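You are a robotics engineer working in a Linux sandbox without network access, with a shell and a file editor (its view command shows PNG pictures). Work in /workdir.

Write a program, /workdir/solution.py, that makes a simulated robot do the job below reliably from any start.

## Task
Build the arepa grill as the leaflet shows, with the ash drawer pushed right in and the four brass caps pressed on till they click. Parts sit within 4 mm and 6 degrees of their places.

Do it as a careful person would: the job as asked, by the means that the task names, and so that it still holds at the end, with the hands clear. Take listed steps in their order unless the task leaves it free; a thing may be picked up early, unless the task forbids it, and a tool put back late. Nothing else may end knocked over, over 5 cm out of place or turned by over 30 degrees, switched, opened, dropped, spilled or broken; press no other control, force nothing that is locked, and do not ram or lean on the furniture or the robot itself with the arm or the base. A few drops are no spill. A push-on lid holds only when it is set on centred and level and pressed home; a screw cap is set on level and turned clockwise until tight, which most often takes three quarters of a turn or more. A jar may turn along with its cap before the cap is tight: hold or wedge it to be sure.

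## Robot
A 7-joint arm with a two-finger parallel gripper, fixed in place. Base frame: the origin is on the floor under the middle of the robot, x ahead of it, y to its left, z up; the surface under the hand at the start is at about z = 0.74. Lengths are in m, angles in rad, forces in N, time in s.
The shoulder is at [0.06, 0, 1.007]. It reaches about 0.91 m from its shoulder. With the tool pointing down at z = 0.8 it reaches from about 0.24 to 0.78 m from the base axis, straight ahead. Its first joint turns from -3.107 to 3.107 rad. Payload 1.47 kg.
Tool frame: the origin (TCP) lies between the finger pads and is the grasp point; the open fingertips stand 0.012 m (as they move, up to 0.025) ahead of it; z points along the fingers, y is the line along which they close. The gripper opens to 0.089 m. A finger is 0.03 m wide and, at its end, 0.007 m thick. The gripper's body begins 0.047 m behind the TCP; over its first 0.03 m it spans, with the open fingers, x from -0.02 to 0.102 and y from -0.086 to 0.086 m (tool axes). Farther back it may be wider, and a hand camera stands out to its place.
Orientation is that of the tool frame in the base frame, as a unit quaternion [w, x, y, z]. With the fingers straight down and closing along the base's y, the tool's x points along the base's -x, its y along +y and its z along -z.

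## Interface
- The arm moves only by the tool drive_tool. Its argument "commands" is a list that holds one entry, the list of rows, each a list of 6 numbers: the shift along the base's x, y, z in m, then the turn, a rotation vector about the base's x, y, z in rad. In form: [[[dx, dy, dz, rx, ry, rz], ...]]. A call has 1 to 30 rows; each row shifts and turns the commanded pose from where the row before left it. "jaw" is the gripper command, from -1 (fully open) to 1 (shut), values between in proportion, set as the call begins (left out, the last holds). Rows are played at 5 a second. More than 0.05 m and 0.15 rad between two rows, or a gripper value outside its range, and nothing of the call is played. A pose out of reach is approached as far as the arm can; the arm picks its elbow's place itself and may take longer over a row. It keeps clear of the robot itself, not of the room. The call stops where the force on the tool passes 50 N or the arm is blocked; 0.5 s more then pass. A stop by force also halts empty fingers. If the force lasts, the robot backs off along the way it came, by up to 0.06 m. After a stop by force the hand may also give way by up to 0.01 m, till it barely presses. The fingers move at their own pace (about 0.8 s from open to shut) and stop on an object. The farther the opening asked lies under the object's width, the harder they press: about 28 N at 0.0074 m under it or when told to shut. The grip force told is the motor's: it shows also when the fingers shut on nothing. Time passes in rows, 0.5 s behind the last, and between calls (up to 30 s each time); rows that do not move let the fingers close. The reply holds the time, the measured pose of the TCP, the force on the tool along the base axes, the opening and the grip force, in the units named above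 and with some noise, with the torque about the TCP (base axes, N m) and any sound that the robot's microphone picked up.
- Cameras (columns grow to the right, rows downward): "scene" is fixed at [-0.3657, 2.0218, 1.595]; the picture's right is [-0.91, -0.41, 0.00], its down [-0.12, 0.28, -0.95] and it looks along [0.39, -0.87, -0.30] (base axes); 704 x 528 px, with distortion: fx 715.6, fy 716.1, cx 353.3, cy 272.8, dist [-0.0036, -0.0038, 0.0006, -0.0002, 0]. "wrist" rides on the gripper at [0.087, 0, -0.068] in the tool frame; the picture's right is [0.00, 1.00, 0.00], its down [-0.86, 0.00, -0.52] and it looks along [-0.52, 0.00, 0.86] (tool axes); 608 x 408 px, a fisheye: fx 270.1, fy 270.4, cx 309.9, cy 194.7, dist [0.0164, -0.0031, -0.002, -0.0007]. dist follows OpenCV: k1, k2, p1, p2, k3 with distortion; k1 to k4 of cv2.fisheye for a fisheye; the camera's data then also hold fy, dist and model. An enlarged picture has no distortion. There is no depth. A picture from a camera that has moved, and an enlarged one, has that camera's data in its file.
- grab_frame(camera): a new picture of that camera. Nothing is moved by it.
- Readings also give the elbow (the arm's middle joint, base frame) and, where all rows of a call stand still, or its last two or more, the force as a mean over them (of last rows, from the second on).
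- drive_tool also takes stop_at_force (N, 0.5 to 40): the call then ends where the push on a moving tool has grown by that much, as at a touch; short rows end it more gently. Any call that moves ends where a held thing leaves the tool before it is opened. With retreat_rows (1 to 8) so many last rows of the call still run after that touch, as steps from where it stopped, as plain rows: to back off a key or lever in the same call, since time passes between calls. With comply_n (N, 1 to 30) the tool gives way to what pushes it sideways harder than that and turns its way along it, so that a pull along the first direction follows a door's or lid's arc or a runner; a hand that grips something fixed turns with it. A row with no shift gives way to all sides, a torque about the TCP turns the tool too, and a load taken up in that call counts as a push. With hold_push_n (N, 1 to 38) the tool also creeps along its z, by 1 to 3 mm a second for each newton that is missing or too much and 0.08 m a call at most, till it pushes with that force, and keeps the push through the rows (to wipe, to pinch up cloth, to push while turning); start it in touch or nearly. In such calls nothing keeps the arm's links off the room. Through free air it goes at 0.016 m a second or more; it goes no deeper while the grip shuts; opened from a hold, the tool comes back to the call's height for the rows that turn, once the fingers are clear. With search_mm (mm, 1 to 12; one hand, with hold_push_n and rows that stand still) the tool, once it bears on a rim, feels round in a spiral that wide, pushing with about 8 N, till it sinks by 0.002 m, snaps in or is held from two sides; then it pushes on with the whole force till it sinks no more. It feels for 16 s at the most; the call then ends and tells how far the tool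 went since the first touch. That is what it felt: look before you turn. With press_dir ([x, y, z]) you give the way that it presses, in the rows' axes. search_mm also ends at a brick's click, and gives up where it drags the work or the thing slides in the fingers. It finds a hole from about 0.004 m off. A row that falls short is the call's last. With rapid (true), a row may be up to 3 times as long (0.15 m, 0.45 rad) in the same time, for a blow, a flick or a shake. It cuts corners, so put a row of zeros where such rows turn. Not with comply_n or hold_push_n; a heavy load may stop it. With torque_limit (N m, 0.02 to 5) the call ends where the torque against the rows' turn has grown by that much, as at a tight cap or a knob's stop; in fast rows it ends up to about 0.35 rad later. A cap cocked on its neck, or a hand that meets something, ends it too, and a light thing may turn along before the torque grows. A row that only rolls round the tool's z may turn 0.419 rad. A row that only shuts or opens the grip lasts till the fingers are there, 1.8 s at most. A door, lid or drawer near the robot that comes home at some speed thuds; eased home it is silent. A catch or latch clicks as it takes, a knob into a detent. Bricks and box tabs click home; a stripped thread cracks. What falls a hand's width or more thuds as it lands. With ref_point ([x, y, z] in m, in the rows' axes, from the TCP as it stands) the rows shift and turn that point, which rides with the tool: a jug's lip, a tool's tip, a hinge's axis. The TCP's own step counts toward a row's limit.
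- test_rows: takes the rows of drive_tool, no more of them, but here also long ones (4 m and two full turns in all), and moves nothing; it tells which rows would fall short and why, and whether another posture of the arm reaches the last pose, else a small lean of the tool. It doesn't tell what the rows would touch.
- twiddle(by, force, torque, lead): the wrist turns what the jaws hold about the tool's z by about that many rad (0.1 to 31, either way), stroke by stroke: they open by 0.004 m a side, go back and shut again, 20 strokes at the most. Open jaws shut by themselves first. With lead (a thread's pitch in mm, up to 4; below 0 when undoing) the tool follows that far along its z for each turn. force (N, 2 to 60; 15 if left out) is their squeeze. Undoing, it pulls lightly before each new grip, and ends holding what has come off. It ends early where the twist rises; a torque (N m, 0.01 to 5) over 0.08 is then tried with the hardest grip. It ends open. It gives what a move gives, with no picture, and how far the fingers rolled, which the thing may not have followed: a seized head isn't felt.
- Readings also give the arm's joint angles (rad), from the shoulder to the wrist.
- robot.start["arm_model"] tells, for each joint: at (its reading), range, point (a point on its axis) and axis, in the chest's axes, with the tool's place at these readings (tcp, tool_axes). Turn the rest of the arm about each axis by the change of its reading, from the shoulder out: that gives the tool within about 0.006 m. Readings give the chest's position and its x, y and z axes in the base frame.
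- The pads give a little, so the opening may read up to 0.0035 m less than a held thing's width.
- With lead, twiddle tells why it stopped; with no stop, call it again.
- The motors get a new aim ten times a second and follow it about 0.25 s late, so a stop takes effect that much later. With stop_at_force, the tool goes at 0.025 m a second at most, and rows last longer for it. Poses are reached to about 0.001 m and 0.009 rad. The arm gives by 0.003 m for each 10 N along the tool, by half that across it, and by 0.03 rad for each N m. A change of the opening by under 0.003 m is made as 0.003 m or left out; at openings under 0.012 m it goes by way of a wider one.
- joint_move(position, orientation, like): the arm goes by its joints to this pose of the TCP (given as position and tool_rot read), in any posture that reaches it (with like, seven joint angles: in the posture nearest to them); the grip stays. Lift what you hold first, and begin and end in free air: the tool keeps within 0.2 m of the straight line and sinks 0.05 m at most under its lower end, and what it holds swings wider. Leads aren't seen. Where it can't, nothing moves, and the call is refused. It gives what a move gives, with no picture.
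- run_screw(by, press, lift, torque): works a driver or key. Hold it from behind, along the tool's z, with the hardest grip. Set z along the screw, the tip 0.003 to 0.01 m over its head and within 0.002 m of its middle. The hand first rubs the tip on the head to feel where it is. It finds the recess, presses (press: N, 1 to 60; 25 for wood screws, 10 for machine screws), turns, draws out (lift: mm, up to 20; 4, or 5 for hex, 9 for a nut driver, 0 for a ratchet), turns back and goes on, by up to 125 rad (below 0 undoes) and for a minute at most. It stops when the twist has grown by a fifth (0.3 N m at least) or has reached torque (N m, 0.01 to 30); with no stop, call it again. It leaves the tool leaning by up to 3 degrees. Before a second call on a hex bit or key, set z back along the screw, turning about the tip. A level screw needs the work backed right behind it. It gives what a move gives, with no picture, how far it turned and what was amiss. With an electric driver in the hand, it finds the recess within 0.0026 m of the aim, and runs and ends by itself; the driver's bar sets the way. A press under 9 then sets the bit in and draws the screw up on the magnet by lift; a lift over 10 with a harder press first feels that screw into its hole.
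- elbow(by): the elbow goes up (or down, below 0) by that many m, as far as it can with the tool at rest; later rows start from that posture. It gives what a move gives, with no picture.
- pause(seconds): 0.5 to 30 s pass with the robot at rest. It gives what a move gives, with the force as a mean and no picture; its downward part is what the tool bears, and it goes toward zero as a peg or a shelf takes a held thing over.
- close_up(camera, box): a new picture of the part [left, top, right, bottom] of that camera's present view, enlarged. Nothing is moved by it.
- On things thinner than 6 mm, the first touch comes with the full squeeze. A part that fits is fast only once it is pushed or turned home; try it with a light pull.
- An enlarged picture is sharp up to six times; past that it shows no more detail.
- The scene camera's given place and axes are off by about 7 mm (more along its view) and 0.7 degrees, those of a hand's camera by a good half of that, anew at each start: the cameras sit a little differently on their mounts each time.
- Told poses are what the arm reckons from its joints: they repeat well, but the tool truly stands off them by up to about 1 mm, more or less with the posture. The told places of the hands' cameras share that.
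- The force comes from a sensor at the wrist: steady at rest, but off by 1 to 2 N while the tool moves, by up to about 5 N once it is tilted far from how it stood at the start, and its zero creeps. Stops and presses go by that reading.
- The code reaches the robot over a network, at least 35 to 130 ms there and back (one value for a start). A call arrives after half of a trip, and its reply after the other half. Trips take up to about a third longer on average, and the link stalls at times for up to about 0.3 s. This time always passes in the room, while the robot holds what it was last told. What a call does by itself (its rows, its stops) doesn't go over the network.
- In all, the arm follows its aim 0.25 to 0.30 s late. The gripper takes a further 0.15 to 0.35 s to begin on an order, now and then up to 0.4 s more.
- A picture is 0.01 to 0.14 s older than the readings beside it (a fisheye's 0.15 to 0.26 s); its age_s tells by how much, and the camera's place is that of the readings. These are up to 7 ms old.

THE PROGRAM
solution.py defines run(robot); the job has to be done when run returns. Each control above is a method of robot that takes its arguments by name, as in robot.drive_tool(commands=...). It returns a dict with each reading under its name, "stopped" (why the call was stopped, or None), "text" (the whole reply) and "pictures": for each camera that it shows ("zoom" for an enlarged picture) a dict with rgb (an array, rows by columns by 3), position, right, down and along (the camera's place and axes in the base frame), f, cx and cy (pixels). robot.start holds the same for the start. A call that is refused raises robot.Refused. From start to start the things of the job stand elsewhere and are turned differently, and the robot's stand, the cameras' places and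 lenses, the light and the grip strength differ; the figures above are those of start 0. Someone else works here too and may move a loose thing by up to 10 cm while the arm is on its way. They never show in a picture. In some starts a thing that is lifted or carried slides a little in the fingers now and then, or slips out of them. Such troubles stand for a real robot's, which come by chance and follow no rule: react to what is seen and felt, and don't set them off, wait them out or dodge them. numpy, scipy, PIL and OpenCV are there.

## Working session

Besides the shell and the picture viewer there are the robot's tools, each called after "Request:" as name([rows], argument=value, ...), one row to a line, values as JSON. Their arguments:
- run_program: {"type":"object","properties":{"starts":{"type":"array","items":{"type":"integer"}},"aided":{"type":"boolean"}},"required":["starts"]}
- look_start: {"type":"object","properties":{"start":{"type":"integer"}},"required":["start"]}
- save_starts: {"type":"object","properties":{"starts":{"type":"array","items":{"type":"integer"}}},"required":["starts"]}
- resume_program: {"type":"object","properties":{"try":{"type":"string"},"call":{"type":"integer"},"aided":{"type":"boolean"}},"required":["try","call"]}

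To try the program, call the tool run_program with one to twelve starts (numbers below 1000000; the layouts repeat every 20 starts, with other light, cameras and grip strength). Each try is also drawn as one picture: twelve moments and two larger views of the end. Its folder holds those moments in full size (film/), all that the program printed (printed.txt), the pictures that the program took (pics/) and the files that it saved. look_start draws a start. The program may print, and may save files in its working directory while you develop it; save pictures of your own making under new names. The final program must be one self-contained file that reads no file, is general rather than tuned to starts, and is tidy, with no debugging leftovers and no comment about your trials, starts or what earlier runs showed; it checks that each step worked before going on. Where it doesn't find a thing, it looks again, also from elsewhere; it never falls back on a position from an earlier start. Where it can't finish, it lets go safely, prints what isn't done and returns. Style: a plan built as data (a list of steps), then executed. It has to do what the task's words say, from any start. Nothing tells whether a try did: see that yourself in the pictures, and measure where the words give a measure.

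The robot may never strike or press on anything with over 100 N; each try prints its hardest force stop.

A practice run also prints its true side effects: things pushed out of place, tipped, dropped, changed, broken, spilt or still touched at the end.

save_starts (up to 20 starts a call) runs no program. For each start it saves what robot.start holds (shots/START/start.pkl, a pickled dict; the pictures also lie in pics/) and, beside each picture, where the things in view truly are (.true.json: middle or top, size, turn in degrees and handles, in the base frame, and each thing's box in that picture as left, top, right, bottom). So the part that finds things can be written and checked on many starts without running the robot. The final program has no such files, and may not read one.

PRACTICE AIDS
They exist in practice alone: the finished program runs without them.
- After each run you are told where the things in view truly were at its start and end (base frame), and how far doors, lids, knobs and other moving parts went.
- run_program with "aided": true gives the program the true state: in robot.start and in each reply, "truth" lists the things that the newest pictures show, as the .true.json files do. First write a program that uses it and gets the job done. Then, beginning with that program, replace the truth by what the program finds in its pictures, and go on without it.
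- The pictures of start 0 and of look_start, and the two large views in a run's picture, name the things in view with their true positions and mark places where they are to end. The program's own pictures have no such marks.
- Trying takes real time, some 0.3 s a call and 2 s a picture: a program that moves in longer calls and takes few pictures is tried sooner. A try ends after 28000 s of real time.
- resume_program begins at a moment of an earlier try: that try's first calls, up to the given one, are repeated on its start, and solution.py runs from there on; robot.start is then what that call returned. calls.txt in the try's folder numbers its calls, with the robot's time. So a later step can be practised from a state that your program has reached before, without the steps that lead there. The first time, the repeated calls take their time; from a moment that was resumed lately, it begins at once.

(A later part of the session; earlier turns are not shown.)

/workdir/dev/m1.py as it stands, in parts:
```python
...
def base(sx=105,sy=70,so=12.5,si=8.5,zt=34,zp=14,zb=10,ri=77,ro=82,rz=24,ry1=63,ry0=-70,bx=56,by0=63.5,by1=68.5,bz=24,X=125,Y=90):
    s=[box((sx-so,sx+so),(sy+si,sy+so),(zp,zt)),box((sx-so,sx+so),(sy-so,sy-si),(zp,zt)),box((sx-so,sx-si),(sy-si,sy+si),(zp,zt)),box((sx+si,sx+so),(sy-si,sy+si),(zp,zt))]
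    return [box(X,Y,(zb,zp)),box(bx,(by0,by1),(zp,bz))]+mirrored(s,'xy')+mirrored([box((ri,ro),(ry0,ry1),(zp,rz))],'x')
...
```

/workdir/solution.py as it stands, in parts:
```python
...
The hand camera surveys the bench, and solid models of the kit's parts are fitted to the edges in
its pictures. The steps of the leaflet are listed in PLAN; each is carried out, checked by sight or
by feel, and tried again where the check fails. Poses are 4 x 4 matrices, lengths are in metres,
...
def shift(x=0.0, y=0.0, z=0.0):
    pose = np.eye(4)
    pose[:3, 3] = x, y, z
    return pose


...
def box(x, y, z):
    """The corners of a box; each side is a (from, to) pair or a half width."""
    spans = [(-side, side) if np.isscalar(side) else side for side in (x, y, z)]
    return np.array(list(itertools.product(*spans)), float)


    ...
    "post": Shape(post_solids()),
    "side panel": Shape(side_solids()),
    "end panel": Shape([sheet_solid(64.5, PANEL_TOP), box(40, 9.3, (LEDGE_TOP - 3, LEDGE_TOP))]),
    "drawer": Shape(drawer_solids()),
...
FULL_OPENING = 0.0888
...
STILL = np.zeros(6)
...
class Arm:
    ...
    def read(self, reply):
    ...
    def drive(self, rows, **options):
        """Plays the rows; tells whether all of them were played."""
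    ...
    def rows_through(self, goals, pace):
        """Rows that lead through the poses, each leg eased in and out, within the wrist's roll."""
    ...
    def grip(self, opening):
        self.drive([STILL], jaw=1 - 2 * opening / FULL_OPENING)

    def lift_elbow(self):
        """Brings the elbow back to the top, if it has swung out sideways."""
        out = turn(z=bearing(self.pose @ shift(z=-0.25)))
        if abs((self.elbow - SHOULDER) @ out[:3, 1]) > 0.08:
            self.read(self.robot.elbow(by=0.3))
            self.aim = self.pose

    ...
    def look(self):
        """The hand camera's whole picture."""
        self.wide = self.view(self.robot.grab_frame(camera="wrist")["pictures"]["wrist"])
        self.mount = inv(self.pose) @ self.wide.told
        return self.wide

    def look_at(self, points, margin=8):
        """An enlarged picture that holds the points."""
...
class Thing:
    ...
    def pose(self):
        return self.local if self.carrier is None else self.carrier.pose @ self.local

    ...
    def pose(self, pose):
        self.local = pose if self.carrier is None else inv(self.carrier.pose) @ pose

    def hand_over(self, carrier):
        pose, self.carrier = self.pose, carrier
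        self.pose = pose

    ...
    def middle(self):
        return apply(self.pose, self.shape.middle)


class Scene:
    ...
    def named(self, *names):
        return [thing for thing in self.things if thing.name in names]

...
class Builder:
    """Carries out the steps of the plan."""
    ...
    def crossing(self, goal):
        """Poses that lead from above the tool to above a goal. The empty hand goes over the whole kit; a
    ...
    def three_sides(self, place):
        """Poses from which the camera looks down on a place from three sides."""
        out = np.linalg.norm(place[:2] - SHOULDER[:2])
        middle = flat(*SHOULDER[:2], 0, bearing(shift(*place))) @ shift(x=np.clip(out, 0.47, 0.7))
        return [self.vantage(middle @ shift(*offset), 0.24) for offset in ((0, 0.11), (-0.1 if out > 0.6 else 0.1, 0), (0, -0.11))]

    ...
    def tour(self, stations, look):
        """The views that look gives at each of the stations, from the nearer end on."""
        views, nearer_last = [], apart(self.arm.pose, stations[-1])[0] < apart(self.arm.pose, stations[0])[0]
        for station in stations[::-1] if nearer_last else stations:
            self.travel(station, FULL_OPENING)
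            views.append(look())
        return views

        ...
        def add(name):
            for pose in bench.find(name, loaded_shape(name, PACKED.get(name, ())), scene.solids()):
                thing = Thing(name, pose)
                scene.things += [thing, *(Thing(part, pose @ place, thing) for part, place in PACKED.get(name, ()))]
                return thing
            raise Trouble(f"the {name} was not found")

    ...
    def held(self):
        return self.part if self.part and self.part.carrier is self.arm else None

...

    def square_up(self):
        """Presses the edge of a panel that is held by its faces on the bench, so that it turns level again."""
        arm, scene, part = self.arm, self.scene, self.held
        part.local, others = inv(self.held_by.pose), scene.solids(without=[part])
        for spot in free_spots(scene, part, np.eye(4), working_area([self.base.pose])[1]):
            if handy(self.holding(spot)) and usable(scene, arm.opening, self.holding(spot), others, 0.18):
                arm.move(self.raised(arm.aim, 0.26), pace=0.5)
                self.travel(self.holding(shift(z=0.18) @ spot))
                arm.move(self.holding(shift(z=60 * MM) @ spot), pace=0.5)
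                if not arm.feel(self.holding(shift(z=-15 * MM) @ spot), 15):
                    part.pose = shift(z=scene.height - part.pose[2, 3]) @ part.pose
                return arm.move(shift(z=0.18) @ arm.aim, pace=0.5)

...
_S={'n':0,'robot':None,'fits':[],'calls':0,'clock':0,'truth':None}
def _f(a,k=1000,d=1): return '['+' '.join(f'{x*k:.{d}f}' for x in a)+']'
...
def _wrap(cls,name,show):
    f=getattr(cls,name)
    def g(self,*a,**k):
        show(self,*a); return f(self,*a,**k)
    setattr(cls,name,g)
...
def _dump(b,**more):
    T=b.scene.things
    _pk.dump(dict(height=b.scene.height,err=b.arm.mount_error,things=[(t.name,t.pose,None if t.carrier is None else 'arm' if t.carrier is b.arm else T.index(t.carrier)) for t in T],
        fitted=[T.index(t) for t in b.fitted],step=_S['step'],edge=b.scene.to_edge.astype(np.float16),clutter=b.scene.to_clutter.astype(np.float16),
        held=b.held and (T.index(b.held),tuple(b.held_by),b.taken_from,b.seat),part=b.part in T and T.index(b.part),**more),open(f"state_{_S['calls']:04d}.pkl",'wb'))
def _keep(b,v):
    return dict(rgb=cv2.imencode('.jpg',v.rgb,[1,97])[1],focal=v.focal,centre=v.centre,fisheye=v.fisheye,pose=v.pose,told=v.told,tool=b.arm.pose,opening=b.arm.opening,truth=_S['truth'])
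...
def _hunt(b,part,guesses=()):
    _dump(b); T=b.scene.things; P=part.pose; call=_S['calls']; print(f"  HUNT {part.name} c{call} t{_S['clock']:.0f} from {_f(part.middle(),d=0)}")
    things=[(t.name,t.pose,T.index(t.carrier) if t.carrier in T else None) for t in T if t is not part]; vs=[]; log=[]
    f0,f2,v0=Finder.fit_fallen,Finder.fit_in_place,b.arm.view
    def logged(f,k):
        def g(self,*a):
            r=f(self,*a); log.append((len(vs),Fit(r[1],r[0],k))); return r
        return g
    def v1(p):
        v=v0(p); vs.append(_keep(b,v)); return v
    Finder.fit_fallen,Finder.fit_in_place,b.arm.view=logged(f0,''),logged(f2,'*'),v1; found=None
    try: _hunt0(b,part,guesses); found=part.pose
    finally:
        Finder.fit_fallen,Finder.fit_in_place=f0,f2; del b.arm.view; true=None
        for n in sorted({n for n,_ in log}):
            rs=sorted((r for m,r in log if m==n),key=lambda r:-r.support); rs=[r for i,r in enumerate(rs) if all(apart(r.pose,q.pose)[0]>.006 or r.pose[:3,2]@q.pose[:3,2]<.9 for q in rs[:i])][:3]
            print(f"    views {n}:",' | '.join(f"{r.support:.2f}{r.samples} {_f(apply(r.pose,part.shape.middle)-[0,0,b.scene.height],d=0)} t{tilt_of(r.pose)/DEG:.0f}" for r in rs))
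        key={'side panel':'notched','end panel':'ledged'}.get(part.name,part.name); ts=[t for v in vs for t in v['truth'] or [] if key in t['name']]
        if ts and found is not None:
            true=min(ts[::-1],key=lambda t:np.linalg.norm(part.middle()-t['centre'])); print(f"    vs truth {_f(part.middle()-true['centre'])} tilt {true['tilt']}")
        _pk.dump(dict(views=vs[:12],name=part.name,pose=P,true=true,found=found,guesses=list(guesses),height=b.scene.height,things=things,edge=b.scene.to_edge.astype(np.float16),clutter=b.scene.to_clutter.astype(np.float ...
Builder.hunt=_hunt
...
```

View /workdir/runs/019_start93/film.png

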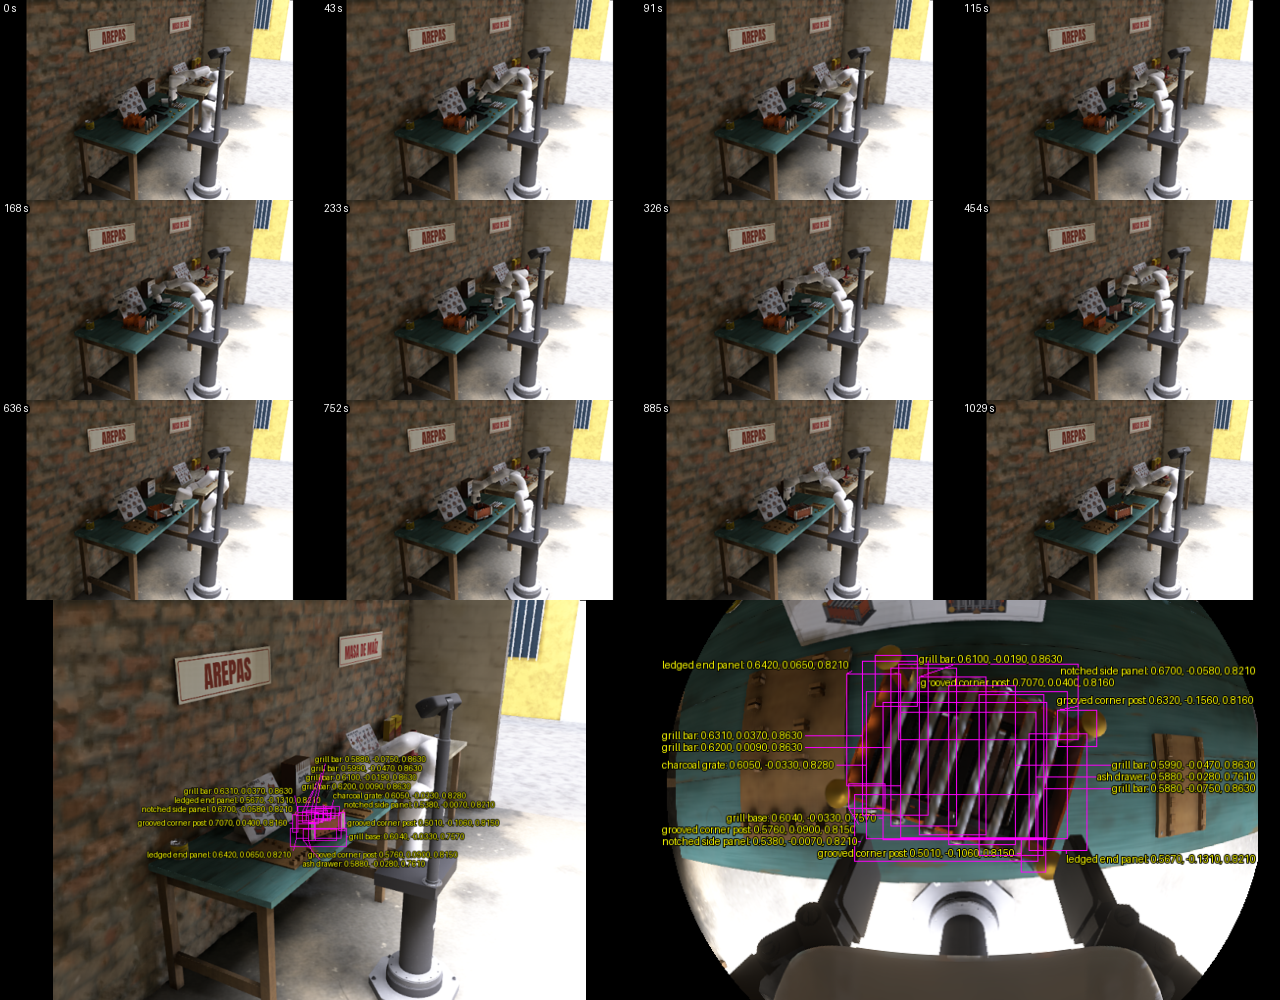

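```bash
cd /workdir; cat mk.sh; cat > dev/h6.py <<'EOF'

# ---- harness: lets go of panels on the way and records how they lie; misplaces others to try square_up
_H={'done':set(),'rng':None,'n':0,'err':0}
class _Dropped(Exception): pass
_travel0=Builder.travel
def _travel(b,goal,opening=None):
    part=b.held; arm=b.arm
    if _H['rng'] is None: _H['rng']=np.random.default_rng(int(arm.robot.start['pictures']['wrist']['rgb'].astype(np.int64).sum()))
    rng=_H['rng']
    if part and 'panel' in part.name and id(part) not in _H['done']:
        _H['done'].add(id(part)); _H['n']+=1
        if rng.random()<[0,.45,.55,.6,1][_H['n']]:
            arm.lift_elbow(); rows=arm.rows_through([*b.crossing(goal),goal],.9); k=int(rng.uniform(0,1)*min(len(rows),22))
            if k>2: arm.drive(rows[:k-2])
            arm.drive(rows[max(k-2,0):k+1]+[STILL]*3,jaw=1-2*(b.held_by.width+.005)/FULL_OPENING); arm.aim=arm.pose
            print(f"  HARNESS drop {part.name} row {k}/{len(rows)} at {_f(part.middle()-[0,0,b.scene.height],d=0)} w{b.held_by.width*1e3:.0f}")
            part.hand_over(None); arm.grip(b.held_by.opening); raise _Dropped
        elif rng.random()<.45: _H['err']=rng.choice([-1,1])*.008; print('  HARNESS error',_H['err'])
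    return _travel0(b,goal,opening)
Builder.travel=_travel
_line0=Builder.line_up
def _line(b,seat,out,height):
    _line0(b,seat,out,height)
    if _H['err']: b.held.local=b.held.local@shift(x=_H['err']); _H['err']=0
Builder.line_up=_line
_wrap(Builder,'square_up',lambda s:print(f"  SQUARE UP c{_S['calls']}"))
_mount0=Builder.mount
def _mount(b,name,seat,way,finish):
    try: return _mount0(b,name,seat,way,finish)
    except _Dropped: pass
    part=b.part; T=b.scene.things; P=part.pose; call=_S['calls']; _dump(b); vs=[]
    things=[(t.name,t.pose,T.index(t.carrier) if t.carrier in T else None) for t in T if t is not part]
    b.tour(b.three_sides(part.middle()[:2]),lambda:vs.append(_keep(b,b.arm.look())))
    key={'side panel':'notched','end panel':'ledged'}[name]; known=[t.middle() for t in b.scene.named(name) if t is not part]+_H.setdefault('fallen',[])
    ts=[t for v in vs for t in v['truth'] or [] if key in t['name'] and all(np.linalg.norm(k-t['centre'])>.006 for k in known)]
    true=min(ts[::-1],key=lambda t:np.linalg.norm(part.middle()-t['centre'])) if ts else None
    print('  TRUE',true and {k:true[k] for k in ('centre','yaw','tilt')})
    c=np.array(true['centre']) if true else part.middle()
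    b.tour(b.three_sides(c),lambda:vs.append(_keep(b,b.arm.look_at(c+(part.shape.radius+.02)*box(1,1,0)))))
    _pk.dump(dict(views=vs,name=name,pose=P,true=true,found=None,guesses=[b.taken_from,b.base.pose@b.seat],height=b.scene.height,things=things,fallen=list(_H['fallen']),edge=b.scene.to_edge.astype(np.float16),clutter=b.scene.to_clutter.astype(np.float16)),open(f'fall{call:04d}.pkl','wb'))
    _H['fallen'].append(c); T.remove(part); b.part=None; b.astray=False
    if c[2]>b.scene.height+.03: raise SystemExit
Builder.mount=_mount
PLAN=PLAN[:11]
_run1=run
def run(robot):
    with suppress(SystemExit): _run1(robot)
    print(' '*2600+'.')
EOF
./mk.sh dev/h6.py; python -c "import ast;ast.parse(open('solution.py').read())"; python -c "
exec(open('solution.py').read()); print([s.title for s in PLAN])"
```

```text
#!/bin/sh
# ./mk.sh -> dev build with logging; ./mk.sh final -> clean build
cd /workdir; if [ "$1" = final ]; then cat src/*.py > solution.py; else cat src/*.py dev/spy.py $1 > solution.py; fi; python -m py_compile solution.py
['unfolding the arm', 'finding the parts', 'base', 'post 1 of 4', 'post 2 of 4', 'post 3 of 4', 'post 4 of 4', 'side panel 1 of 2', 'side panel 2 of 2', 'end panel 1 of 2', 'end panel 2 of 2']
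```

Request:
run_program(starts=[120,121,122,123,124,125,126,127,128,129,130,133], aided=true)

```text
start 120: the program ran to its end; ended at 439 s after 234 calls; force stops 0; side effects: none; picture: runs/020_start120/film.png
truly, at the start (base frame, m): grill base middle [0.522, 0.043, 0.757], turned -161.0 degrees; grooved corner post middle [0.435, 0.39, 0.813], turned -90.0 degrees; grooved corner post middle [0.435, 0.336, 0.813], turned -90.0 degrees; grooved corner post middle [0.435, 0.282, 0.813], turned -90.0 degrees; grooved corner post middle [0.435, 0.228, 0.813], turned -90.0 degrees; notched side panel middle [0.689, 0.315, 0.797], turned -90.0 degrees; ledged end panel middle [0.584, 0.315, 0.797], turned -90.0 degrees; notched side panel middle [0.639, 0.315, 0.797], turned -90.0 degrees; ledged end panel middle [0.531, 0.315, 0.797], turned -90.0 degrees; ash drawer middle [0.724, -0.5, 0.749], turned 17.0 degrees; charcoal grate middle [0.643, -0.213, 0.762], turned 1.0 degrees; grill bar middle [0.399, -0.368, 0.765], turned 0.0 degrees; grill bar middle [0.427, -0.368, 0.765], turned 0.0 degrees; grill bar middle [0.453, -0.368, 0.765], turned 0.0 degrees; grill bar middle [0.481, -0.368, 0.765], turned 0.0 degrees; grill bar middle [0.509, -0.368, 0.765], turned 0.0 degrees
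truly, at the end (base frame, m): grill base middle [0.563, 0.019, 0.757], turned -114.0 degrees; grooved corner post middle [0.456, -0.048, 0.815], turned 155.0 degrees; grooved corner post middle [0.541, 0.144, 0.816], turned -114.0 degrees; grooved corner post middle [0.584, -0.105, 0.815], turned -114.0 degrees; grooved corner post middle [0.67, 0.086, 0.815], turned -114.0 degrees; notched side panel middle [0.594, 0.204, 0.801], turned -103.0 degrees; ledged end panel middle [0.583, 0.315, 0.797], turned -90.0 degrees; notched side panel middle [0.58, 0.044, 0.759], turned -114.0 degrees; ledged end panel middle [0.531, 0.315, 0.797], turned -90.0 degrees; ash drawer middle [0.724, -0.5, 0.749], turned 17.0 degrees; charcoal grate middle [0.643, -0.213, 0.762], turned 1.0 degrees; grill bar middle [0.399, -0.368, 0.765], turned 0.0 degrees; grill bar middle [0.427, -0.368, 0.765], turned 0.0 degrees; grill bar middle [0.453, -0.368, 0.765], turned 0.0 degrees; grill bar middle [0.481, -0.368, 0.765], turned 0.0 degrees; grill bar middle [0.509, -0.368, 0.765], turned 0.0 degrees
                                                                                                                                                                                                                                                                                                                                                                                                                                                                                                                                                                                                                                                                                                                                                                                                                                                                                                                                                                                                                                                                                                                                                                                                                                                                                                                                                 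                                                                                                                                                                                                                                                                                                                                                                                                                                                                                                                                                                                                                                                                                                                                                                                                                                                                                                                                                                                                                                                                                                                                                                                                                                                 .

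start 121: the program ran to its end; ended at 587 s after 297 calls; force stops 0; side effects: none; picture: runs/020_start121/film.png
truly, at the start (base frame, m): grill base middle [0.617, -0.081, 0.757], turned 103.0 degrees; grooved corner post middle [0.485, 0.29, 0.813], turned -90.0 degrees; grooved corner post middle [0.485, 0.236, 0.813], turned -90.0 degrees; grooved corner post middle [0.485, 0.182, 0.813], turned -90.0 degrees; grooved corner post middle [0.485, 0.128, 0.813], turned -90.0 degrees; notched side panel middle [0.739, 0.215, 0.797], turned -90.0 degrees; ledged end panel middle [0.634, 0.215, 0.797], turned -90.0 degrees; notched side panel middle [0.689, 0.215, 0.797], turned -90.0 degrees; ledged end panel middle [0.581, 0.215, 0.797], turned -90.0 degrees; ash drawer middle [0.747, -0.527, 0.749], turned 50.0 degrees; charcoal grate middle [0.691, -0.304, 0.762], turned 0.0 degrees; grill bar middle [0.449, -0.468, 0.765], turned 0.0 degrees; grill bar middle [0.477, -0.468, 0.765], turned 0.0 degrees; grill bar middle [0.503, -0.468, 0.765], turned 0.0 degrees; grill bar middle [0.531, -0.468, 0.765], turned 0.0 degrees; grill bar middle [0.559, -0.468, 0.765], turned 0.0 degrees
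truly, at the end (base frame, m): grill base middle [0.581, -0.076, 0.757], turned -74.0 degrees; grooved corner post middle [0.543, -0.196, 0.815], turned -74.0 degrees; grooved corner post middle [0.484, 0.005, 0.815], turned -163.0 degrees; grooved corner post middle [0.678, -0.157, 0.815], turned -73.0 degrees; grooved corner post middle [0.618, 0.044, 0.815], turned -74.0 degrees; notched side panel middle [0.739, 0.215, 0.797], turned -90.0 degrees; ledged end panel middle [0.634, 0.215, 0.797], turned -90.0 degrees; notched side panel middle [0.692, 0.211, 0.797], turned -90.0 degrees; ledged end panel middle [0.581, 0.215, 0.797], turned -90.0 degrees; ash drawer middle [0.747, -0.527, 0.749], turned 50.0 degrees; charcoal grate middle [0.781, -0.329, 0.762], turned -2.0 degrees; grill bar middle [0.449, -0.468, 0.765], turned 0.0 degrees; grill bar middle [0.477, -0.468, 0.765], turned 0.0 degrees; grill bar middle [0.503, -0.468, 0.765], turned 0.0 degrees; grill bar middle [0.531, -0.468, 0.765], turned 0.0 degrees; grill bar middle [0.559, -0.468, 0.765], turned 0.0 degrees
                                                                                                                                                                                                                                                                                                                                                                                                                                                                                                                                                                                                                                                                                                                                                                                                                                                                                                                                                                                                                                                                                                                                                                                                                                                                                                                                                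                                                                                                                                                                                                                                                                                                                                                                                                                                                                                                                                                                                                                                                                                                                                                                                                                                                                                                                                                                                                                                                                                                                                                                                                                                                  .

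start 122: the program ran to its end; ended at 643 s after 319 calls; force stops 0; side effects: none; picture: runs/020_start122/film.png
truly, at the start (base frame, m): grill base middle [0.606, -0.088, 0.757], turned 91.0 degrees; grooved corner post middle [0.385, 0.29, 0.813], turned -90.0 degrees; grooved corner post middle [0.385, 0.236, 0.813], turned -90.0 degrees; grooved corner post middle [0.385, 0.182, 0.813], turned -90.0 degrees; grooved corner post middle [0.385, 0.128, 0.813], turned -90.0 degrees; notched side panel middle [0.639, 0.215, 0.797], turned -90.0 degrees; ledged end panel middle [0.534, 0.215, 0.797], turned -90.0 degrees; notched side panel middle [0.589, 0.215, 0.797], turned -90.0 degrees; ledged end panel middle [0.481, 0.215, 0.797], turned -90.0 degrees; ash drawer middle [0.67, -0.539, 0.749], turned -152.0 degrees; charcoal grate middle [0.584, -0.309, 0.762], turned 1.0 degrees; grill bar middle [0.349, -0.468, 0.765], turned 0.0 degrees; grill bar middle [0.377, -0.468, 0.765], turned 0.0 degrees; grill bar middle [0.403, -0.468, 0.765], turned 0.0 degrees; grill bar middle [0.431, -0.468, 0.765], turned 0.0 degrees; grill bar middle [0.459, -0.468, 0.765], turned 0.0 degrees
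truly, at the end (base frame, m): grill base middle [0.572, -0.075, 0.757], turned -72.0 degrees; grooved corner post middle [0.537, -0.197, 0.815], turned -72.0 degrees; grooved corner post middle [0.473, 0.004, 0.815], turned -72.0 degrees; grooved corner post middle [0.671, -0.154, 0.815], turned 18.0 degrees; grooved corner post middle [0.607, 0.047, 0.815], turned -72.0 degrees; notched side panel middle [0.505, -0.097, 0.821], turned 108.0 degrees; ledged end panel middle [0.583, -0.143, 0.766], turned 162.0 degrees; notched side panel middle [0.639, -0.054, 0.821], turned 108.0 degrees; ledged end panel middle [0.539, 0.025, 0.821], turned -162.0 degrees; ash drawer middle [0.67, -0.539, 0.749], turned -152.0 degrees; charcoal grate middle [0.584, -0.309, 0.762], turned 1.0 degrees; grill bar middle [0.349, -0.468, 0.765], turned 0.0 degrees; grill bar middle [0.377, -0.468, 0.765], turned 0.0 degrees; grill bar middle [0.403, -0.468, 0.765], turned 0.0 degrees; grill bar middle [0.431, -0.468, 0.765], turned 0.0 degrees; grill bar middle [0.459, -0.468, 0.765], turned 0.0 degrees
                                                                                                                                                                                                                                                                                                                                                                                                                                                                                                                                                                                                                                                                                                                                                                                                                                                                                                                                                                                                                                                                                                                                                                                                                                                                                                                                              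                                                                                                                                                                                                                                                                                                                                                                                                                                                                                                                                                                                                                                                                                                                                                                                                                                                                                                                                                                                                                                                                                                                                                                                                                                                    .

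start 123: the program ran to its end; ended at 396 s after 210 calls; force stops 0; side effects: none; picture: runs/020_start123/film.png
truly, at the start (base frame, m): grill base middle [0.566, -0.021, 0.757], turned -153.0 degrees; grooved corner post middle [0.435, 0.34, 0.813], turned -90.0 degrees; grooved corner post middle [0.435, 0.286, 0.813], turned -90.0 degrees; grooved corner post middle [0.435, 0.232, 0.813], turned -90.0 degrees; grooved corner post middle [0.435, 0.178, 0.813], turned -90.0 degrees; notched side panel middle [0.689, 0.265, 0.797], turned -90.0 degrees; ledged end panel middle [0.584, 0.265, 0.797], turned -90.0 degrees; notched side panel middle [0.639, 0.265, 0.797], turned -90.0 degrees; ledged end panel middle [0.531, 0.265, 0.797], turned -90.0 degrees; ash drawer middle [0.804, -0.43, 0.749], turned -100.0 degrees; charcoal grate middle [0.637, -0.248, 0.762], turned -8.0 degrees; grill bar middle [0.399, -0.418, 0.765], turned 0.0 degrees; grill bar middle [0.427, -0.418, 0.765], turned 0.0 degrees; grill bar middle [0.453, -0.418, 0.765], turned 0.0 degrees; grill bar middle [0.481, -0.418, 0.765], turned 0.0 degrees; grill bar middle [0.509, -0.418, 0.765], turned 0.0 degrees
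truly, at the end (base frame, m): grill base middle [0.56, -0.031, 0.757], turned -69.0 degrees; grooved corner post middle [0.532, -0.154, 0.815], turned -69.0 degrees; grooved corner post middle [0.457, 0.042, 0.815], turned -69.0 degrees; grooved corner post middle [0.663, -0.103, 0.815], turned -69.0 degrees; grooved corner post middle [0.587, 0.092, 0.815], turned -69.0 degrees; notched side panel middle [0.735, 0.189, 0.757], turned -106.0 degrees; ledged end panel middle [0.584, 0.265, 0.797], turned -90.0 degrees; notched side panel middle [0.625, -0.005, 0.821], turned 111.0 degrees; ledged end panel middle [0.532, 0.259, 0.797], turned -90.0 degrees; ash drawer middle [0.804, -0.43, 0.749], turned -100.0 degrees; charcoal grate middle [0.67, -0.25, 0.762], turned 21.0 degrees; grill bar middle [0.399, -0.418, 0.765], turned 0.0 degrees; grill bar middle [0.427, -0.418, 0.765], turned 0.0 degrees; grill bar middle [0.453, -0.418, 0.765], turned 0.0 degrees; grill bar middle [0.481, -0.418, 0.765], turned 0.0 degrees; grill bar middle [0.509, -0.418, 0.765], turned 0.0 degrees
                                                                                                                                                                                                                                                                                                                                                                                                                                                                                                                                                                                                                                                                                                                                                                                                                                                                                                                                                                                                                                                                                                                                                                                                                                                                                                                                                 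                                                                                                                                                                                                                                                                                                                                                                                                                                                                                                                                                                                                                                                                                                                                                                                                                                                                                                                                                                                                                                                                                                                                                                                                                                                 .

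start 124: the program ran to its end; ended at 440 s after 235 calls; force stops 0; side effects: none; picture: runs/020_start124/film.png
truly, at the start (base frame, m): grill base middle [0.575, -0.02, 0.757], turned -86.0 degrees; grooved corner post middle [0.385, 0.34, 0.813], turned -90.0 degrees; grooved corner post middle [0.385, 0.286, 0.813], turned -90.0 degrees; grooved corner post middle [0.385, 0.232, 0.813], turned -90.0 degrees; grooved corner post middle [0.385, 0.178, 0.813], turned -90.0 degrees; notched side panel middle [0.639, 0.265, 0.797], turned -90.0 degrees; ledged end panel middle [0.534, 0.265, 0.797], turned -90.0 degrees; notched side panel middle [0.589, 0.265, 0.797], turned -90.0 degrees; ledged end panel middle [0.481, 0.265, 0.797], turned -90.0 degrees; ash drawer middle [0.679, -0.445, 0.749], turned -123.0 degrees; charcoal grate middle [0.58, -0.254, 0.762], turned 4.0 degrees; grill bar middle [0.349, -0.418, 0.765], turned 0.0 degrees; grill bar middle [0.377, -0.418, 0.765], turned 0.0 degrees; grill bar middle [0.403, -0.418, 0.765], turned 0.0 degrees; grill bar middle [0.431, -0.418, 0.765], turned 0.0 degrees; grill bar middle [0.459, -0.418, 0.765], turned 0.0 degrees
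truly, at the end (base frame, m): grill base middle [0.567, -0.023, 0.757], turned -69.0 degrees; grooved corner post middle [0.54, -0.146, 0.815], turned -158.0 degrees; grooved corner post middle [0.464, 0.049, 0.815], turned -69.0 degrees; grooved corner post middle [0.67, -0.096, 0.815], turned -69.0 degrees; grooved corner post middle [0.594, 0.1, 0.815], turned -69.0 degrees; notched side panel middle [0.642, 0.255, 0.797], turned -90.0 degrees; ledged end panel middle [0.534, 0.265, 0.797], turned -90.0 degrees; notched side panel middle [0.707, 0.016, 0.741], turned 100.0 degrees; ledged end panel middle [0.481, 0.265, 0.797], turned -90.0 degrees; ash drawer middle [0.679, -0.445, 0.749], turned -123.0 degrees; charcoal grate middle [0.58, -0.254, 0.762], turned 4.0 degrees; grill bar middle [0.349, -0.418, 0.765], turned 0.0 degrees; grill bar middle [0.377, -0.418, 0.765], turned 0.0 degrees; grill bar middle [0.403, -0.418, 0.765], turned 0.0 degrees; grill bar middle [0.431, -0.418, 0.765], turned 0.0 degrees; grill bar middle [0.459, -0.418, 0.765], turned 0.0 degrees
                                                                                                                                                                                                                                                                                                                                                                                                                                                                                                                                                                                                                                                                                                                                                                                                                                                                                                                                                                                                                                                                                                                                                                                                                                                                                                                                                    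                                                                                                                                                                                                                                                                                                                                                                                                                                                                                                                                                                                                                                                                                                                                                                                                                                                                                                                                                                                                                                                                                                                                                                                                                                              .

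start 125: the program ran to its end; ended at 499 s after 280 calls; force stops 0; side effects: none; picture: runs/020_start125/film.png
truly, at the start (base frame, m): grill base middle [0.517, -0.074, 0.757], turned 179.0 degrees; grooved corner post middle [0.385, 0.29, 0.813], turned -90.0 degrees; grooved corner post middle [0.385, 0.236, 0.813], turned -90.0 degrees; grooved corner post middle [0.385, 0.182, 0.813], turned -90.0 degrees; grooved corner post middle [0.385, 0.128, 0.813], turned -90.0 degrees; notched side panel middle [0.639, 0.215, 0.797], turned -90.0 degrees; ledged end panel middle [0.534, 0.215, 0.797], turned -90.0 degrees; notched side panel middle [0.589, 0.215, 0.797], turned -90.0 degrees; ledged end panel middle [0.481, 0.215, 0.797], turned -90.0 degrees; ash drawer middle [0.745, -0.493, 0.749], turned 128.0 degrees; charcoal grate middle [0.59, -0.277, 0.762], turned -18.0 degrees; grill bar middle [0.349, -0.468, 0.765], turned 0.0 degrees; grill bar middle [0.377, -0.468, 0.765], turned 0.0 degrees; grill bar middle [0.403, -0.468, 0.765], turned 0.0 degrees; grill bar middle [0.431, -0.468, 0.765], turned 0.0 degrees; grill bar middle [0.459, -0.468, 0.765], turned 0.0 degrees
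truly, at the end (base frame, m): grill base middle [0.562, -0.08, 0.757], turned -76.0 degrees; grooved corner post middle [0.52, -0.2, 0.815], turned -76.0 degrees; grooved corner post middle [0.468, 0.004, 0.815], turned -76.0 degrees; grooved corner post middle [0.656, -0.165, 0.815], turned -76.0 degrees; grooved corner post middle [0.603, 0.036, 0.816], turned -76.0 degrees; notched side panel middle [0.64, 0.222, 0.797], turned -90.0 degrees; ledged end panel middle [0.534, 0.215, 0.797], turned -90.0 degrees; notched side panel middle [0.659, 0.078, 0.775], turned 170.0 degrees; ledged end panel middle [0.481, 0.215, 0.797], turned -90.0 degrees; ash drawer middle [0.745, -0.493, 0.749], turned 128.0 degrees; charcoal grate middle [0.611, -0.31, 0.762], turned 12.0 degrees; grill bar middle [0.349, -0.468, 0.765], turned 0.0 degrees; grill bar middle [0.377, -0.468, 0.765], turned 0.0 degrees; grill bar middle [0.403, -0.468, 0.765], turned 0.0 degrees; grill bar middle [0.431, -0.468, 0.765], turned 0.0 degrees; grill bar middle [0.459, -0.468, 0.765], turned 0.0 degrees
                                                                                                                                                                                                                                                                                                                                                                                                                                                                                                                                                                                                                                                                                                                                                                                                                                                                                                                                                                                                                                                                                                                                                                                                                                                                                                                                                      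                                                                                                                                                                                                                                                                                                                                                                                                                                                                                                                                                                                                                                                                                                                                                                                                                                                                                                                                                                                                                                                                                                                                                                                                                                            .

start 126: the program ran to its end; ended at 571 s after 293 calls; force stops 0; side effects: none; picture: runs/020_start126/film.png
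truly, at the start (base frame, m): grill base middle [0.387, 0.029, 0.757], turned -88.0 degrees; grooved corner post middle [0.385, 0.39, 0.813], turned -90.0 degrees; grooved corner post middle [0.385, 0.336, 0.813], turned -90.0 degrees; grooved corner post middle [0.385, 0.282, 0.813], turned -90.0 degrees; grooved corner post middle [0.385, 0.228, 0.813], turned -90.0 degrees; notched side panel middle [0.639, 0.315, 0.797], turned -90.0 degrees; ledged end panel middle [0.534, 0.315, 0.797], turned -90.0 degrees; notched side panel middle [0.589, 0.315, 0.797], turned -90.0 degrees; ledged end panel middle [0.481, 0.315, 0.797], turned -90.0 degrees; ash drawer middle [0.633, -0.408, 0.749], turned -5.0 degrees; charcoal grate middle [0.623, -0.084, 0.762], turned -84.0 degrees; grill bar middle [0.349, -0.368, 0.765], turned 0.0 degrees; grill bar middle [0.377, -0.368, 0.765], turned 0.0 degrees; grill bar middle [0.403, -0.368, 0.765], turned 0.0 degrees; grill bar middle [0.431, -0.368, 0.765], turned 0.0 degrees; grill bar middle [0.459, -0.368, 0.765], turned 0.0 degrees
truly, at the end (base frame, m): grill base middle [0.451, 0.018, 0.757], turned -47.0 degrees; grooved corner post middle [0.472, -0.107, 0.815], turned 133.0 degrees; grooved corner post middle [0.328, 0.046, 0.815], turned -137.0 degrees; grooved corner post middle [0.574, -0.011, 0.815], turned -46.0 degrees; grooved corner post middle [0.43, 0.142, 0.815], turned -47.0 degrees; notched side panel middle [0.4, -0.031, 0.821], turned 133.0 degrees; ledged end panel middle [0.528, -0.041, 0.799], turned -129.0 degrees; notched side panel middle [0.591, 0.285, 0.769], turned -90.0 degrees; ledged end panel middle [0.38, 0.094, 0.821], turned -136.0 degrees; ash drawer middle [0.633, -0.408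, 0.749], turned -5.0 degrees; charcoal grate middle [0.59, -0.209, 0.762], turned -144.0 degrees; grill bar middle [0.349, -0.368, 0.765], turned 0.0 degrees; grill bar middle [0.377, -0.368, 0.765], turned 0.0 degrees; grill bar middle [0.403, -0.368, 0.765], turned 0.0 degrees; grill bar middle [0.431, -0.368, 0.765], turned 0.0 degrees; grill bar middle [0.459, -0.368, 0.765], turned 0.0 degrees
                                                                                                                                                                                                                                                                                                                                                                                                                                                                                                                                                                                                                                                                                                                                                                                                                                                                                                                                                                                                                                                                                                                                                                                                                                                                                                                                                                                                                                                                                                                                                                                                                                                                                                                                                                                                                                                                                                                                                                                                                                                                             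                                                                                                                                                                                                                                                                                                                                                                                                                                                                                                                     .

start 127: the program ran to its end; ended at 367 s after 199 calls; force stops 0; side effects: none; picture: runs/020_start127/film.png
truly, at the start (base frame, m): grill base middle [0.612, -0.113, 0.757], turned -137.0 degrees; grooved corner post middle [0.435, 0.24, 0.813], turned -90.0 degrees; grooved corner post middle [0.435, 0.186, 0.813], turned -90.0 degrees; grooved corner post middle [0.435, 0.132, 0.813], turned -90.0 degrees; grooved corner post middle [0.435, 0.078, 0.813], turned -90.0 degrees; notched side panel middle [0.689, 0.165, 0.797], turned -90.0 degrees; ledged end panel middle [0.584, 0.165, 0.797], turned -90.0 degrees; notched side panel middle [0.639, 0.165, 0.797], turned -90.0 degrees; ledged end panel middle [0.531, 0.165, 0.797], turned -90.0 degrees; ash drawer middle [0.68, -0.571, 0.749], turned -91.0 degrees; charcoal grate middle [0.599, -0.343, 0.762], turned 1.0 degrees; grill bar middle [0.399, -0.518, 0.765], turned 0.0 degrees; grill bar middle [0.427, -0.518, 0.765], turned 0.0 degrees; grill bar middle [0.453, -0.518, 0.765], turned 0.0 degrees; grill bar middle [0.481, -0.518, 0.765], turned 0.0 degrees; grill bar middle [0.509, -0.518, 0.765], turned 0.0 degrees
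truly, at the end (base frame, m): grill base middle [0.573, -0.113, 0.757], turned -84.0 degrees; grooved corner post middle [0.513, -0.225, 0.815], turned -84.0 degrees; grooved corner post middle [0.493, -0.016, 0.815], turned -84.0 degrees; grooved corner post middle [0.653, -0.21, 0.815], turned -84.0 degrees; grooved corner post middle [0.63, -0.003, 0.816], turned -84.0 degrees; notched side panel middle [0.692, 0.169, 0.797], turned -90.0 degrees; ledged end panel middle [0.584, 0.165, 0.797], turned -90.0 degrees; notched side panel middle [0.688, 0.03, 0.78], turned 164.0 degrees; ledged end panel middle [0.531, 0.165, 0.797], turned -90.0 degrees; ash drawer middle [0.68, -0.571, 0.749], turned -91.0 degrees; charcoal grate middle [0.67, -0.368, 0.762], turned 31.0 degrees; grill bar middle [0.399, -0.518, 0.765], turned 0.0 degrees; grill bar middle [0.427, -0.518, 0.765], turned 0.0 degrees; grill bar middle [0.453, -0.518, 0.765], turned 0.0 degrees; grill bar middle [0.481, -0.518, 0.765], turned 0.0 degrees; grill bar middle [0.509, -0.518, 0.765], turned 0.0 degrees
                                                                                                                                                                                                                                                                                                                                                                                                                                                                                                                                                                                                                                                                                                                                                                                                                                                                                                                                                                                                                                                                                                                                                                                                                                                                                                                                                    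                                                                                                                                                                                                                                                                                                                                                                                                                                                                                                                                                                                                                                                                                                                                                                                                                                                                                                                                                                                                                                                                                                                                                                                                                                              .

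start 128: the program ran to its end; ended at 574 s after 296 calls; force stops 0; side effects: none; picture: runs/020_start128/film.png
truly, at the start (base frame, m): grill base middle [0.49, -0.055, 0.757], turned -175.0 degrees; grooved corner post middle [0.385, 0.24, 0.813], turned -90.0 degrees; grooved corner post middle [0.385, 0.186, 0.813], turned -90.0 degrees; grooved corner post middle [0.385, 0.132, 0.813], turned -90.0 degrees; grooved corner post middle [0.385, 0.078, 0.813], turned -90.0 degrees; notched side panel middle [0.639, 0.165, 0.797], turned -90.0 degrees; ledged end panel middle [0.534, 0.165, 0.797], turned -90.0 degrees; notched side panel middle [0.589, 0.165, 0.797], turned -90.0 degrees; ledged end panel middle [0.481, 0.165, 0.797], turned -90.0 degrees; ash drawer middle [0.693, -0.515, 0.749], turned -57.0 degrees; charcoal grate middle [0.575, -0.264, 0.762], turned 18.0 degrees; grill bar middle [0.349, -0.518, 0.765], turned 0.0 degrees; grill bar middle [0.377, -0.518, 0.765], turned 0.0 degrees; grill bar middle [0.403, -0.518, 0.765], turned 0.0 degrees; grill bar middle [0.431, -0.518, 0.765], turned 0.0 degrees; grill bar middle [0.459, -0.518, 0.765], turned 0.0 degrees
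truly, at the end (base frame, m): grill base middle [0.558, -0.127, 0.757], turned -82.0 degrees; grooved corner post middle [0.505, -0.241, 0.815], turned -82.0 degrees; grooved corner post middle [0.473, -0.033, 0.815], turned -81.0 degrees; grooved corner post middle [0.643, -0.22, 0.815], turned -82.0 degrees; grooved corner post middle [0.612, -0.012, 0.815], turned -82.0 degrees; notched side panel middle [0.642, 0.165, 0.797], turned -90.0 degrees; ledged end panel middle [0.535, 0.165, 0.797], turned -90.0 degrees; notched side panel middle [0.585, 0.111, 0.773], turned -92.0 degrees; ledged end panel middle [0.481, 0.165, 0.797], turned -90.0 degrees; ash drawer middle [0.693, -0.515, 0.749], turned -57.0 degrees; charcoal grate middle [0.611, -0.353, 0.762], turned 18.0 degrees; grill bar middle [0.349, -0.518, 0.765], turned 0.0 degrees; grill bar middle [0.377, -0.518, 0.765], turned 0.0 degrees; grill bar middle [0.403, -0.518, 0.765], turned 0.0 degrees; grill bar middle [0.431, -0.518, 0.765], turned 0.0 degrees; grill bar middle [0.459, -0.518, 0.765], turned 0.0 degrees
                                                                                                                                                                                                                                                                                                                                                                                                                                                                                                                                                                                                                                                                                                                                                                                                                                                                                                                                                                                                                                                                                                                                                                                                                                                                                                                                               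                                                                                                                                                                                                                                                                                                                                                                                                                                                                                                                                                                                                                                                                                                                                                                                                                                                                                                                                                                                                                                                                                                                                                                                                                                                   .

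start 129: the program ran to its end; ended at 1435 s after 726 calls; force stops 0; side effects: none; picture: runs/020_start129/film.png
truly, at the start (base frame, m): grill base middle [0.641, 0.012, 0.757], turned 14.0 degrees; grooved corner post middle [0.485, 0.39, 0.813], turned -90.0 degrees; grooved corner post middle [0.485, 0.336, 0.813], turned -90.0 degrees; grooved corner post middle [0.485, 0.282, 0.813], turned -90.0 degrees; grooved corner post middle [0.485, 0.228, 0.813], turned -90.0 degrees; notched side panel middle [0.739, 0.315, 0.797], turned -90.0 degrees; ledged end panel middle [0.634, 0.315, 0.797], turned -90.0 degrees; notched side panel middle [0.689, 0.315, 0.797], turned -90.0 degrees; ledged end panel middle [0.581, 0.315, 0.797], turned -90.0 degrees; ash drawer middle [0.803, -0.429, 0.749], turned 119.0 degrees; charcoal grate middle [0.672, -0.207, 0.762], turned 1.0 degrees; grill bar middle [0.449, -0.368, 0.765], turned 0.0 degrees; grill bar middle [0.477, -0.368, 0.765], turned 0.0 degrees; grill bar middle [0.503, -0.368, 0.765], turned 0.0 degrees; grill bar middle [0.531, -0.368, 0.765], turned 0.0 degrees; grill bar middle [0.559, -0.368, 0.765], turned 0.0 degrees
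truly, at the end (base frame, m): grill base middle [0.584, 0.005, 0.757], turned -108.0 degrees; grooved corner post middle [0.485, -0.073, 0.815], turned -108.0 degrees; grooved corner post middle [0.55, 0.126, 0.815], turned -108.0 degrees; grooved corner post middle [0.617, -0.118, 0.816], turned -108.0 degrees; grooved corner post middle [0.683, 0.083, 0.815], turned -107.0 degrees; notched side panel middle [0.739, 0.315, 0.797], turned -90.0 degrees; ledged end panel middle [0.634, 0.315, 0.797], turned -90.0 degrees; notched side panel middle [0.65, -0.024, 0.851], turned -108.0 degrees; ledged end panel middle [0.581, 0.315, 0.797], turned -90.0 degrees; ash drawer middle [0.803, -0.429, 0.749], turned 119.0 degrees; charcoal grate middle [0.53, -0.55, 0.762], turned 1.0 degrees; grill bar middle [0.449, -0.368, 0.765], turned 0.0 degrees; grill bar middle [0.477, -0.368, 0.765], turned 0.0 degrees; grill bar middle [0.503, -0.368, 0.765], turned 0.0 degrees; grill bar middle [0.531, -0.368, 0.765], turned 0.0 degrees; grill bar middle [0.559, -0.368, 0.765], turned 0.0 degrees
                                                                                                                                                                                                                                                                                                                                                                                                                                                                                                                                                                                                                                                                                                                                                                                                                                                                                                                                                                                                                                                                                                                                                                                                                                                                                                                                               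                                                                                                                                                                                                                                                                                                                                                                                                                                                                                                                                                                                                                                                                                                                                                                                                                                                                                                                                                                                                                                                                                                                                                                                                                                                   .

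start 130: the program ran to its end; ended at 428 s after 230 calls; force stops 1, the hardest at 50 N; side effects: none; picture: runs/020_start130/film.png
truly, at the start (base frame, m): grill base middle [0.552, 0.105, 0.757], turned -24.0 degrees; grooved corner post middle [0.435, 0.44, 0.813], turned -90.0 degrees; grooved corner post middle [0.435, 0.386, 0.813], turned -90.0 degrees; grooved corner post middle [0.435, 0.332, 0.813], turned -90.0 degrees; grooved corner post middle [0.435, 0.278, 0.813], turned -90.0 degrees; notched side panel middle [0.689, 0.365, 0.797], turned -90.0 degrees; ledged end panel middle [0.584, 0.365, 0.797], turned -90.0 degrees; notched side panel middle [0.639, 0.365, 0.797], turned -90.0 degrees; ledged end panel middle [0.531, 0.365, 0.797], turned -90.0 degrees; ash drawer middle [0.677, -0.339, 0.749], turned 106.0 degrees; charcoal grate middle [0.649, -0.138, 0.762], turned -18.0 degrees; grill bar middle [0.399, -0.318, 0.765], turned 0.0 degrees; grill bar middle [0.427, -0.318, 0.765], turned 0.0 degrees; grill bar middle [0.453, -0.318, 0.765], turned 0.0 degrees; grill bar middle [0.481, -0.318, 0.765], turned 0.0 degrees; grill bar middle [0.509, -0.318, 0.765], turned 0.0 degrees
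truly, at the end (base frame, m): grill base middle [0.532, 0.062, 0.757], turned -116.0 degrees; grooved corner post middle [0.423, -0.001, 0.815], turned 154.0 degrees; grooved corner post middle [0.516, 0.187, 0.815], turned -117.0 degrees; grooved corner post middle [0.548, -0.064, 0.815], turned -116.0 degrees; grooved corner post middle [0.642, 0.125, 0.815], turned -117.0 degrees; notched side panel middle [0.689, 0.365, 0.797], turned -90.0 degrees; ledged end panel middle [0.583, 0.365, 0.797], turned -90.0 degrees; notched side panel middle [0.606, 0.291, 0.791], turned -95.0 degrees; ledged end panel middle [0.531, 0.365, 0.797], turned -90.0 degrees; ash drawer middle [0.677, -0.339, 0.749], turned 106.0 degrees; charcoal grate middle [0.65, -0.131, 0.762], turned -138.0 degrees; grill bar middle [0.537, -0.318, 0.765], turned 0.0 degrees; brass post cap middle [0.369, -0.092, 0.748], turned 1.0 degrees
                                                                                                                                                                                                                                                                                                                                                                                                                                                                                                                                                                                                                                                                                                                                                                                                                                                                                                                                                                                                                                                                                                                                                                                                                                                                                                                                                                                                                                                                                                                              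                                                                                                                                                                                                                                                                                                                                                                                                                                                                                                                                                                                                                                                                                                                                                                                                                                                                                                                                                                                                                                                                    .

start 133: the program ran to its end; ended at 644 s after 340 calls; force stops 0; side effects: ag side on the floor; picture: runs/020_start133/film.png
truly, at the start (base frame, m): grill base middle [0.66, -0.035, 0.757], turned 167.0 degrees; grooved corner post middle [0.535, 0.34, 0.813], turned -90.0 degrees; grooved corner post middle [0.535, 0.286, 0.813], turned -90.0 degrees; grooved corner post middle [0.535, 0.232, 0.813], turned -90.0 degrees; grooved corner post middle [0.535, 0.178, 0.813], turned -90.0 degrees; notched side panel middle [0.789, 0.265, 0.797], turned -90.0 degrees; ledged end panel middle [0.684, 0.265, 0.797], turned -90.0 degrees; notched side panel middle [0.739, 0.265, 0.797], turned -90.0 degrees; ledged end panel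 middle [0.631, 0.265, 0.797], turned -90.0 degrees; ash drawer middle [0.777, -0.49, 0.749], turned 123.0 degrees; charcoal grate middle [0.727, -0.242, 0.762], turned -1.0 degrees; grill bar middle [0.499, -0.418, 0.765], turned 0.0 degrees; grill bar middle [0.527, -0.418, 0.765], turned 0.0 degrees; grill bar middle [0.553, -0.418, 0.765], turned 0.0 degrees; grill bar middle [0.581, -0.418, 0.765], turned 0.0 degrees; grill bar middle [0.609, -0.418, 0.765], turned 0.0 degrees
truly, at the end (base frame, m): grill base middle [0.595, -0.035, 0.757], turned -116.0 degrees; grooved corner post middle [0.486, -0.099, 0.815], turned -117.0 degrees; grooved corner post middle [0.577, 0.09, 0.815], turned -116.0 degrees; grooved corner post middle [0.612, -0.16, 0.815], turned -116.0 degrees; grooved corner post middle [0.703, 0.03, 0.815], turned -116.0 degrees; notched side panel middle [0.329, -0.111, 0.001], turned 7.0 degrees; ledged end panel middle [0.684, 0.265, 0.797], turned -90.0 degrees; notched side panel middle [0.658, -0.065, 0.821], turned -116.0 degrees; ledged end panel middle [0.631, 0.265, 0.797], turned -90.0 degrees; ash drawer middle [0.777, -0.49, 0.749], turned 123.0 degrees; charcoal grate middle [0.711, -0.269, 0.762], turned -1.0 degrees; grill bar middle [0.499, -0.418, 0.765], turned 0.0 degrees; grill bar middle [0.527, -0.418, 0.765], turned 0.0 degrees; grill bar middle [0.553, -0.418, 0.765], turned 0.0 degrees; grill bar middle [0.581, -0.418, 0.765], turned 0.0 degrees; grill bar middle [0.609, -0.418, 0.765], turned 0.0 degrees
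                                                                                                                                                                                                                                                                                                                                                                                                                                                                                                                                                                                                                                                                                                                                                                                                                                                                                                                                                                                                                                                                                                                                                                                                                                                                                                                                                                                                                                                                                                                                                                                                                                                                                                                                                                                                                                                                                                                                                                                                                                                                                                                                                                                                                                                                                                                                                                                                                                                                                                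                                                                                                  .
```

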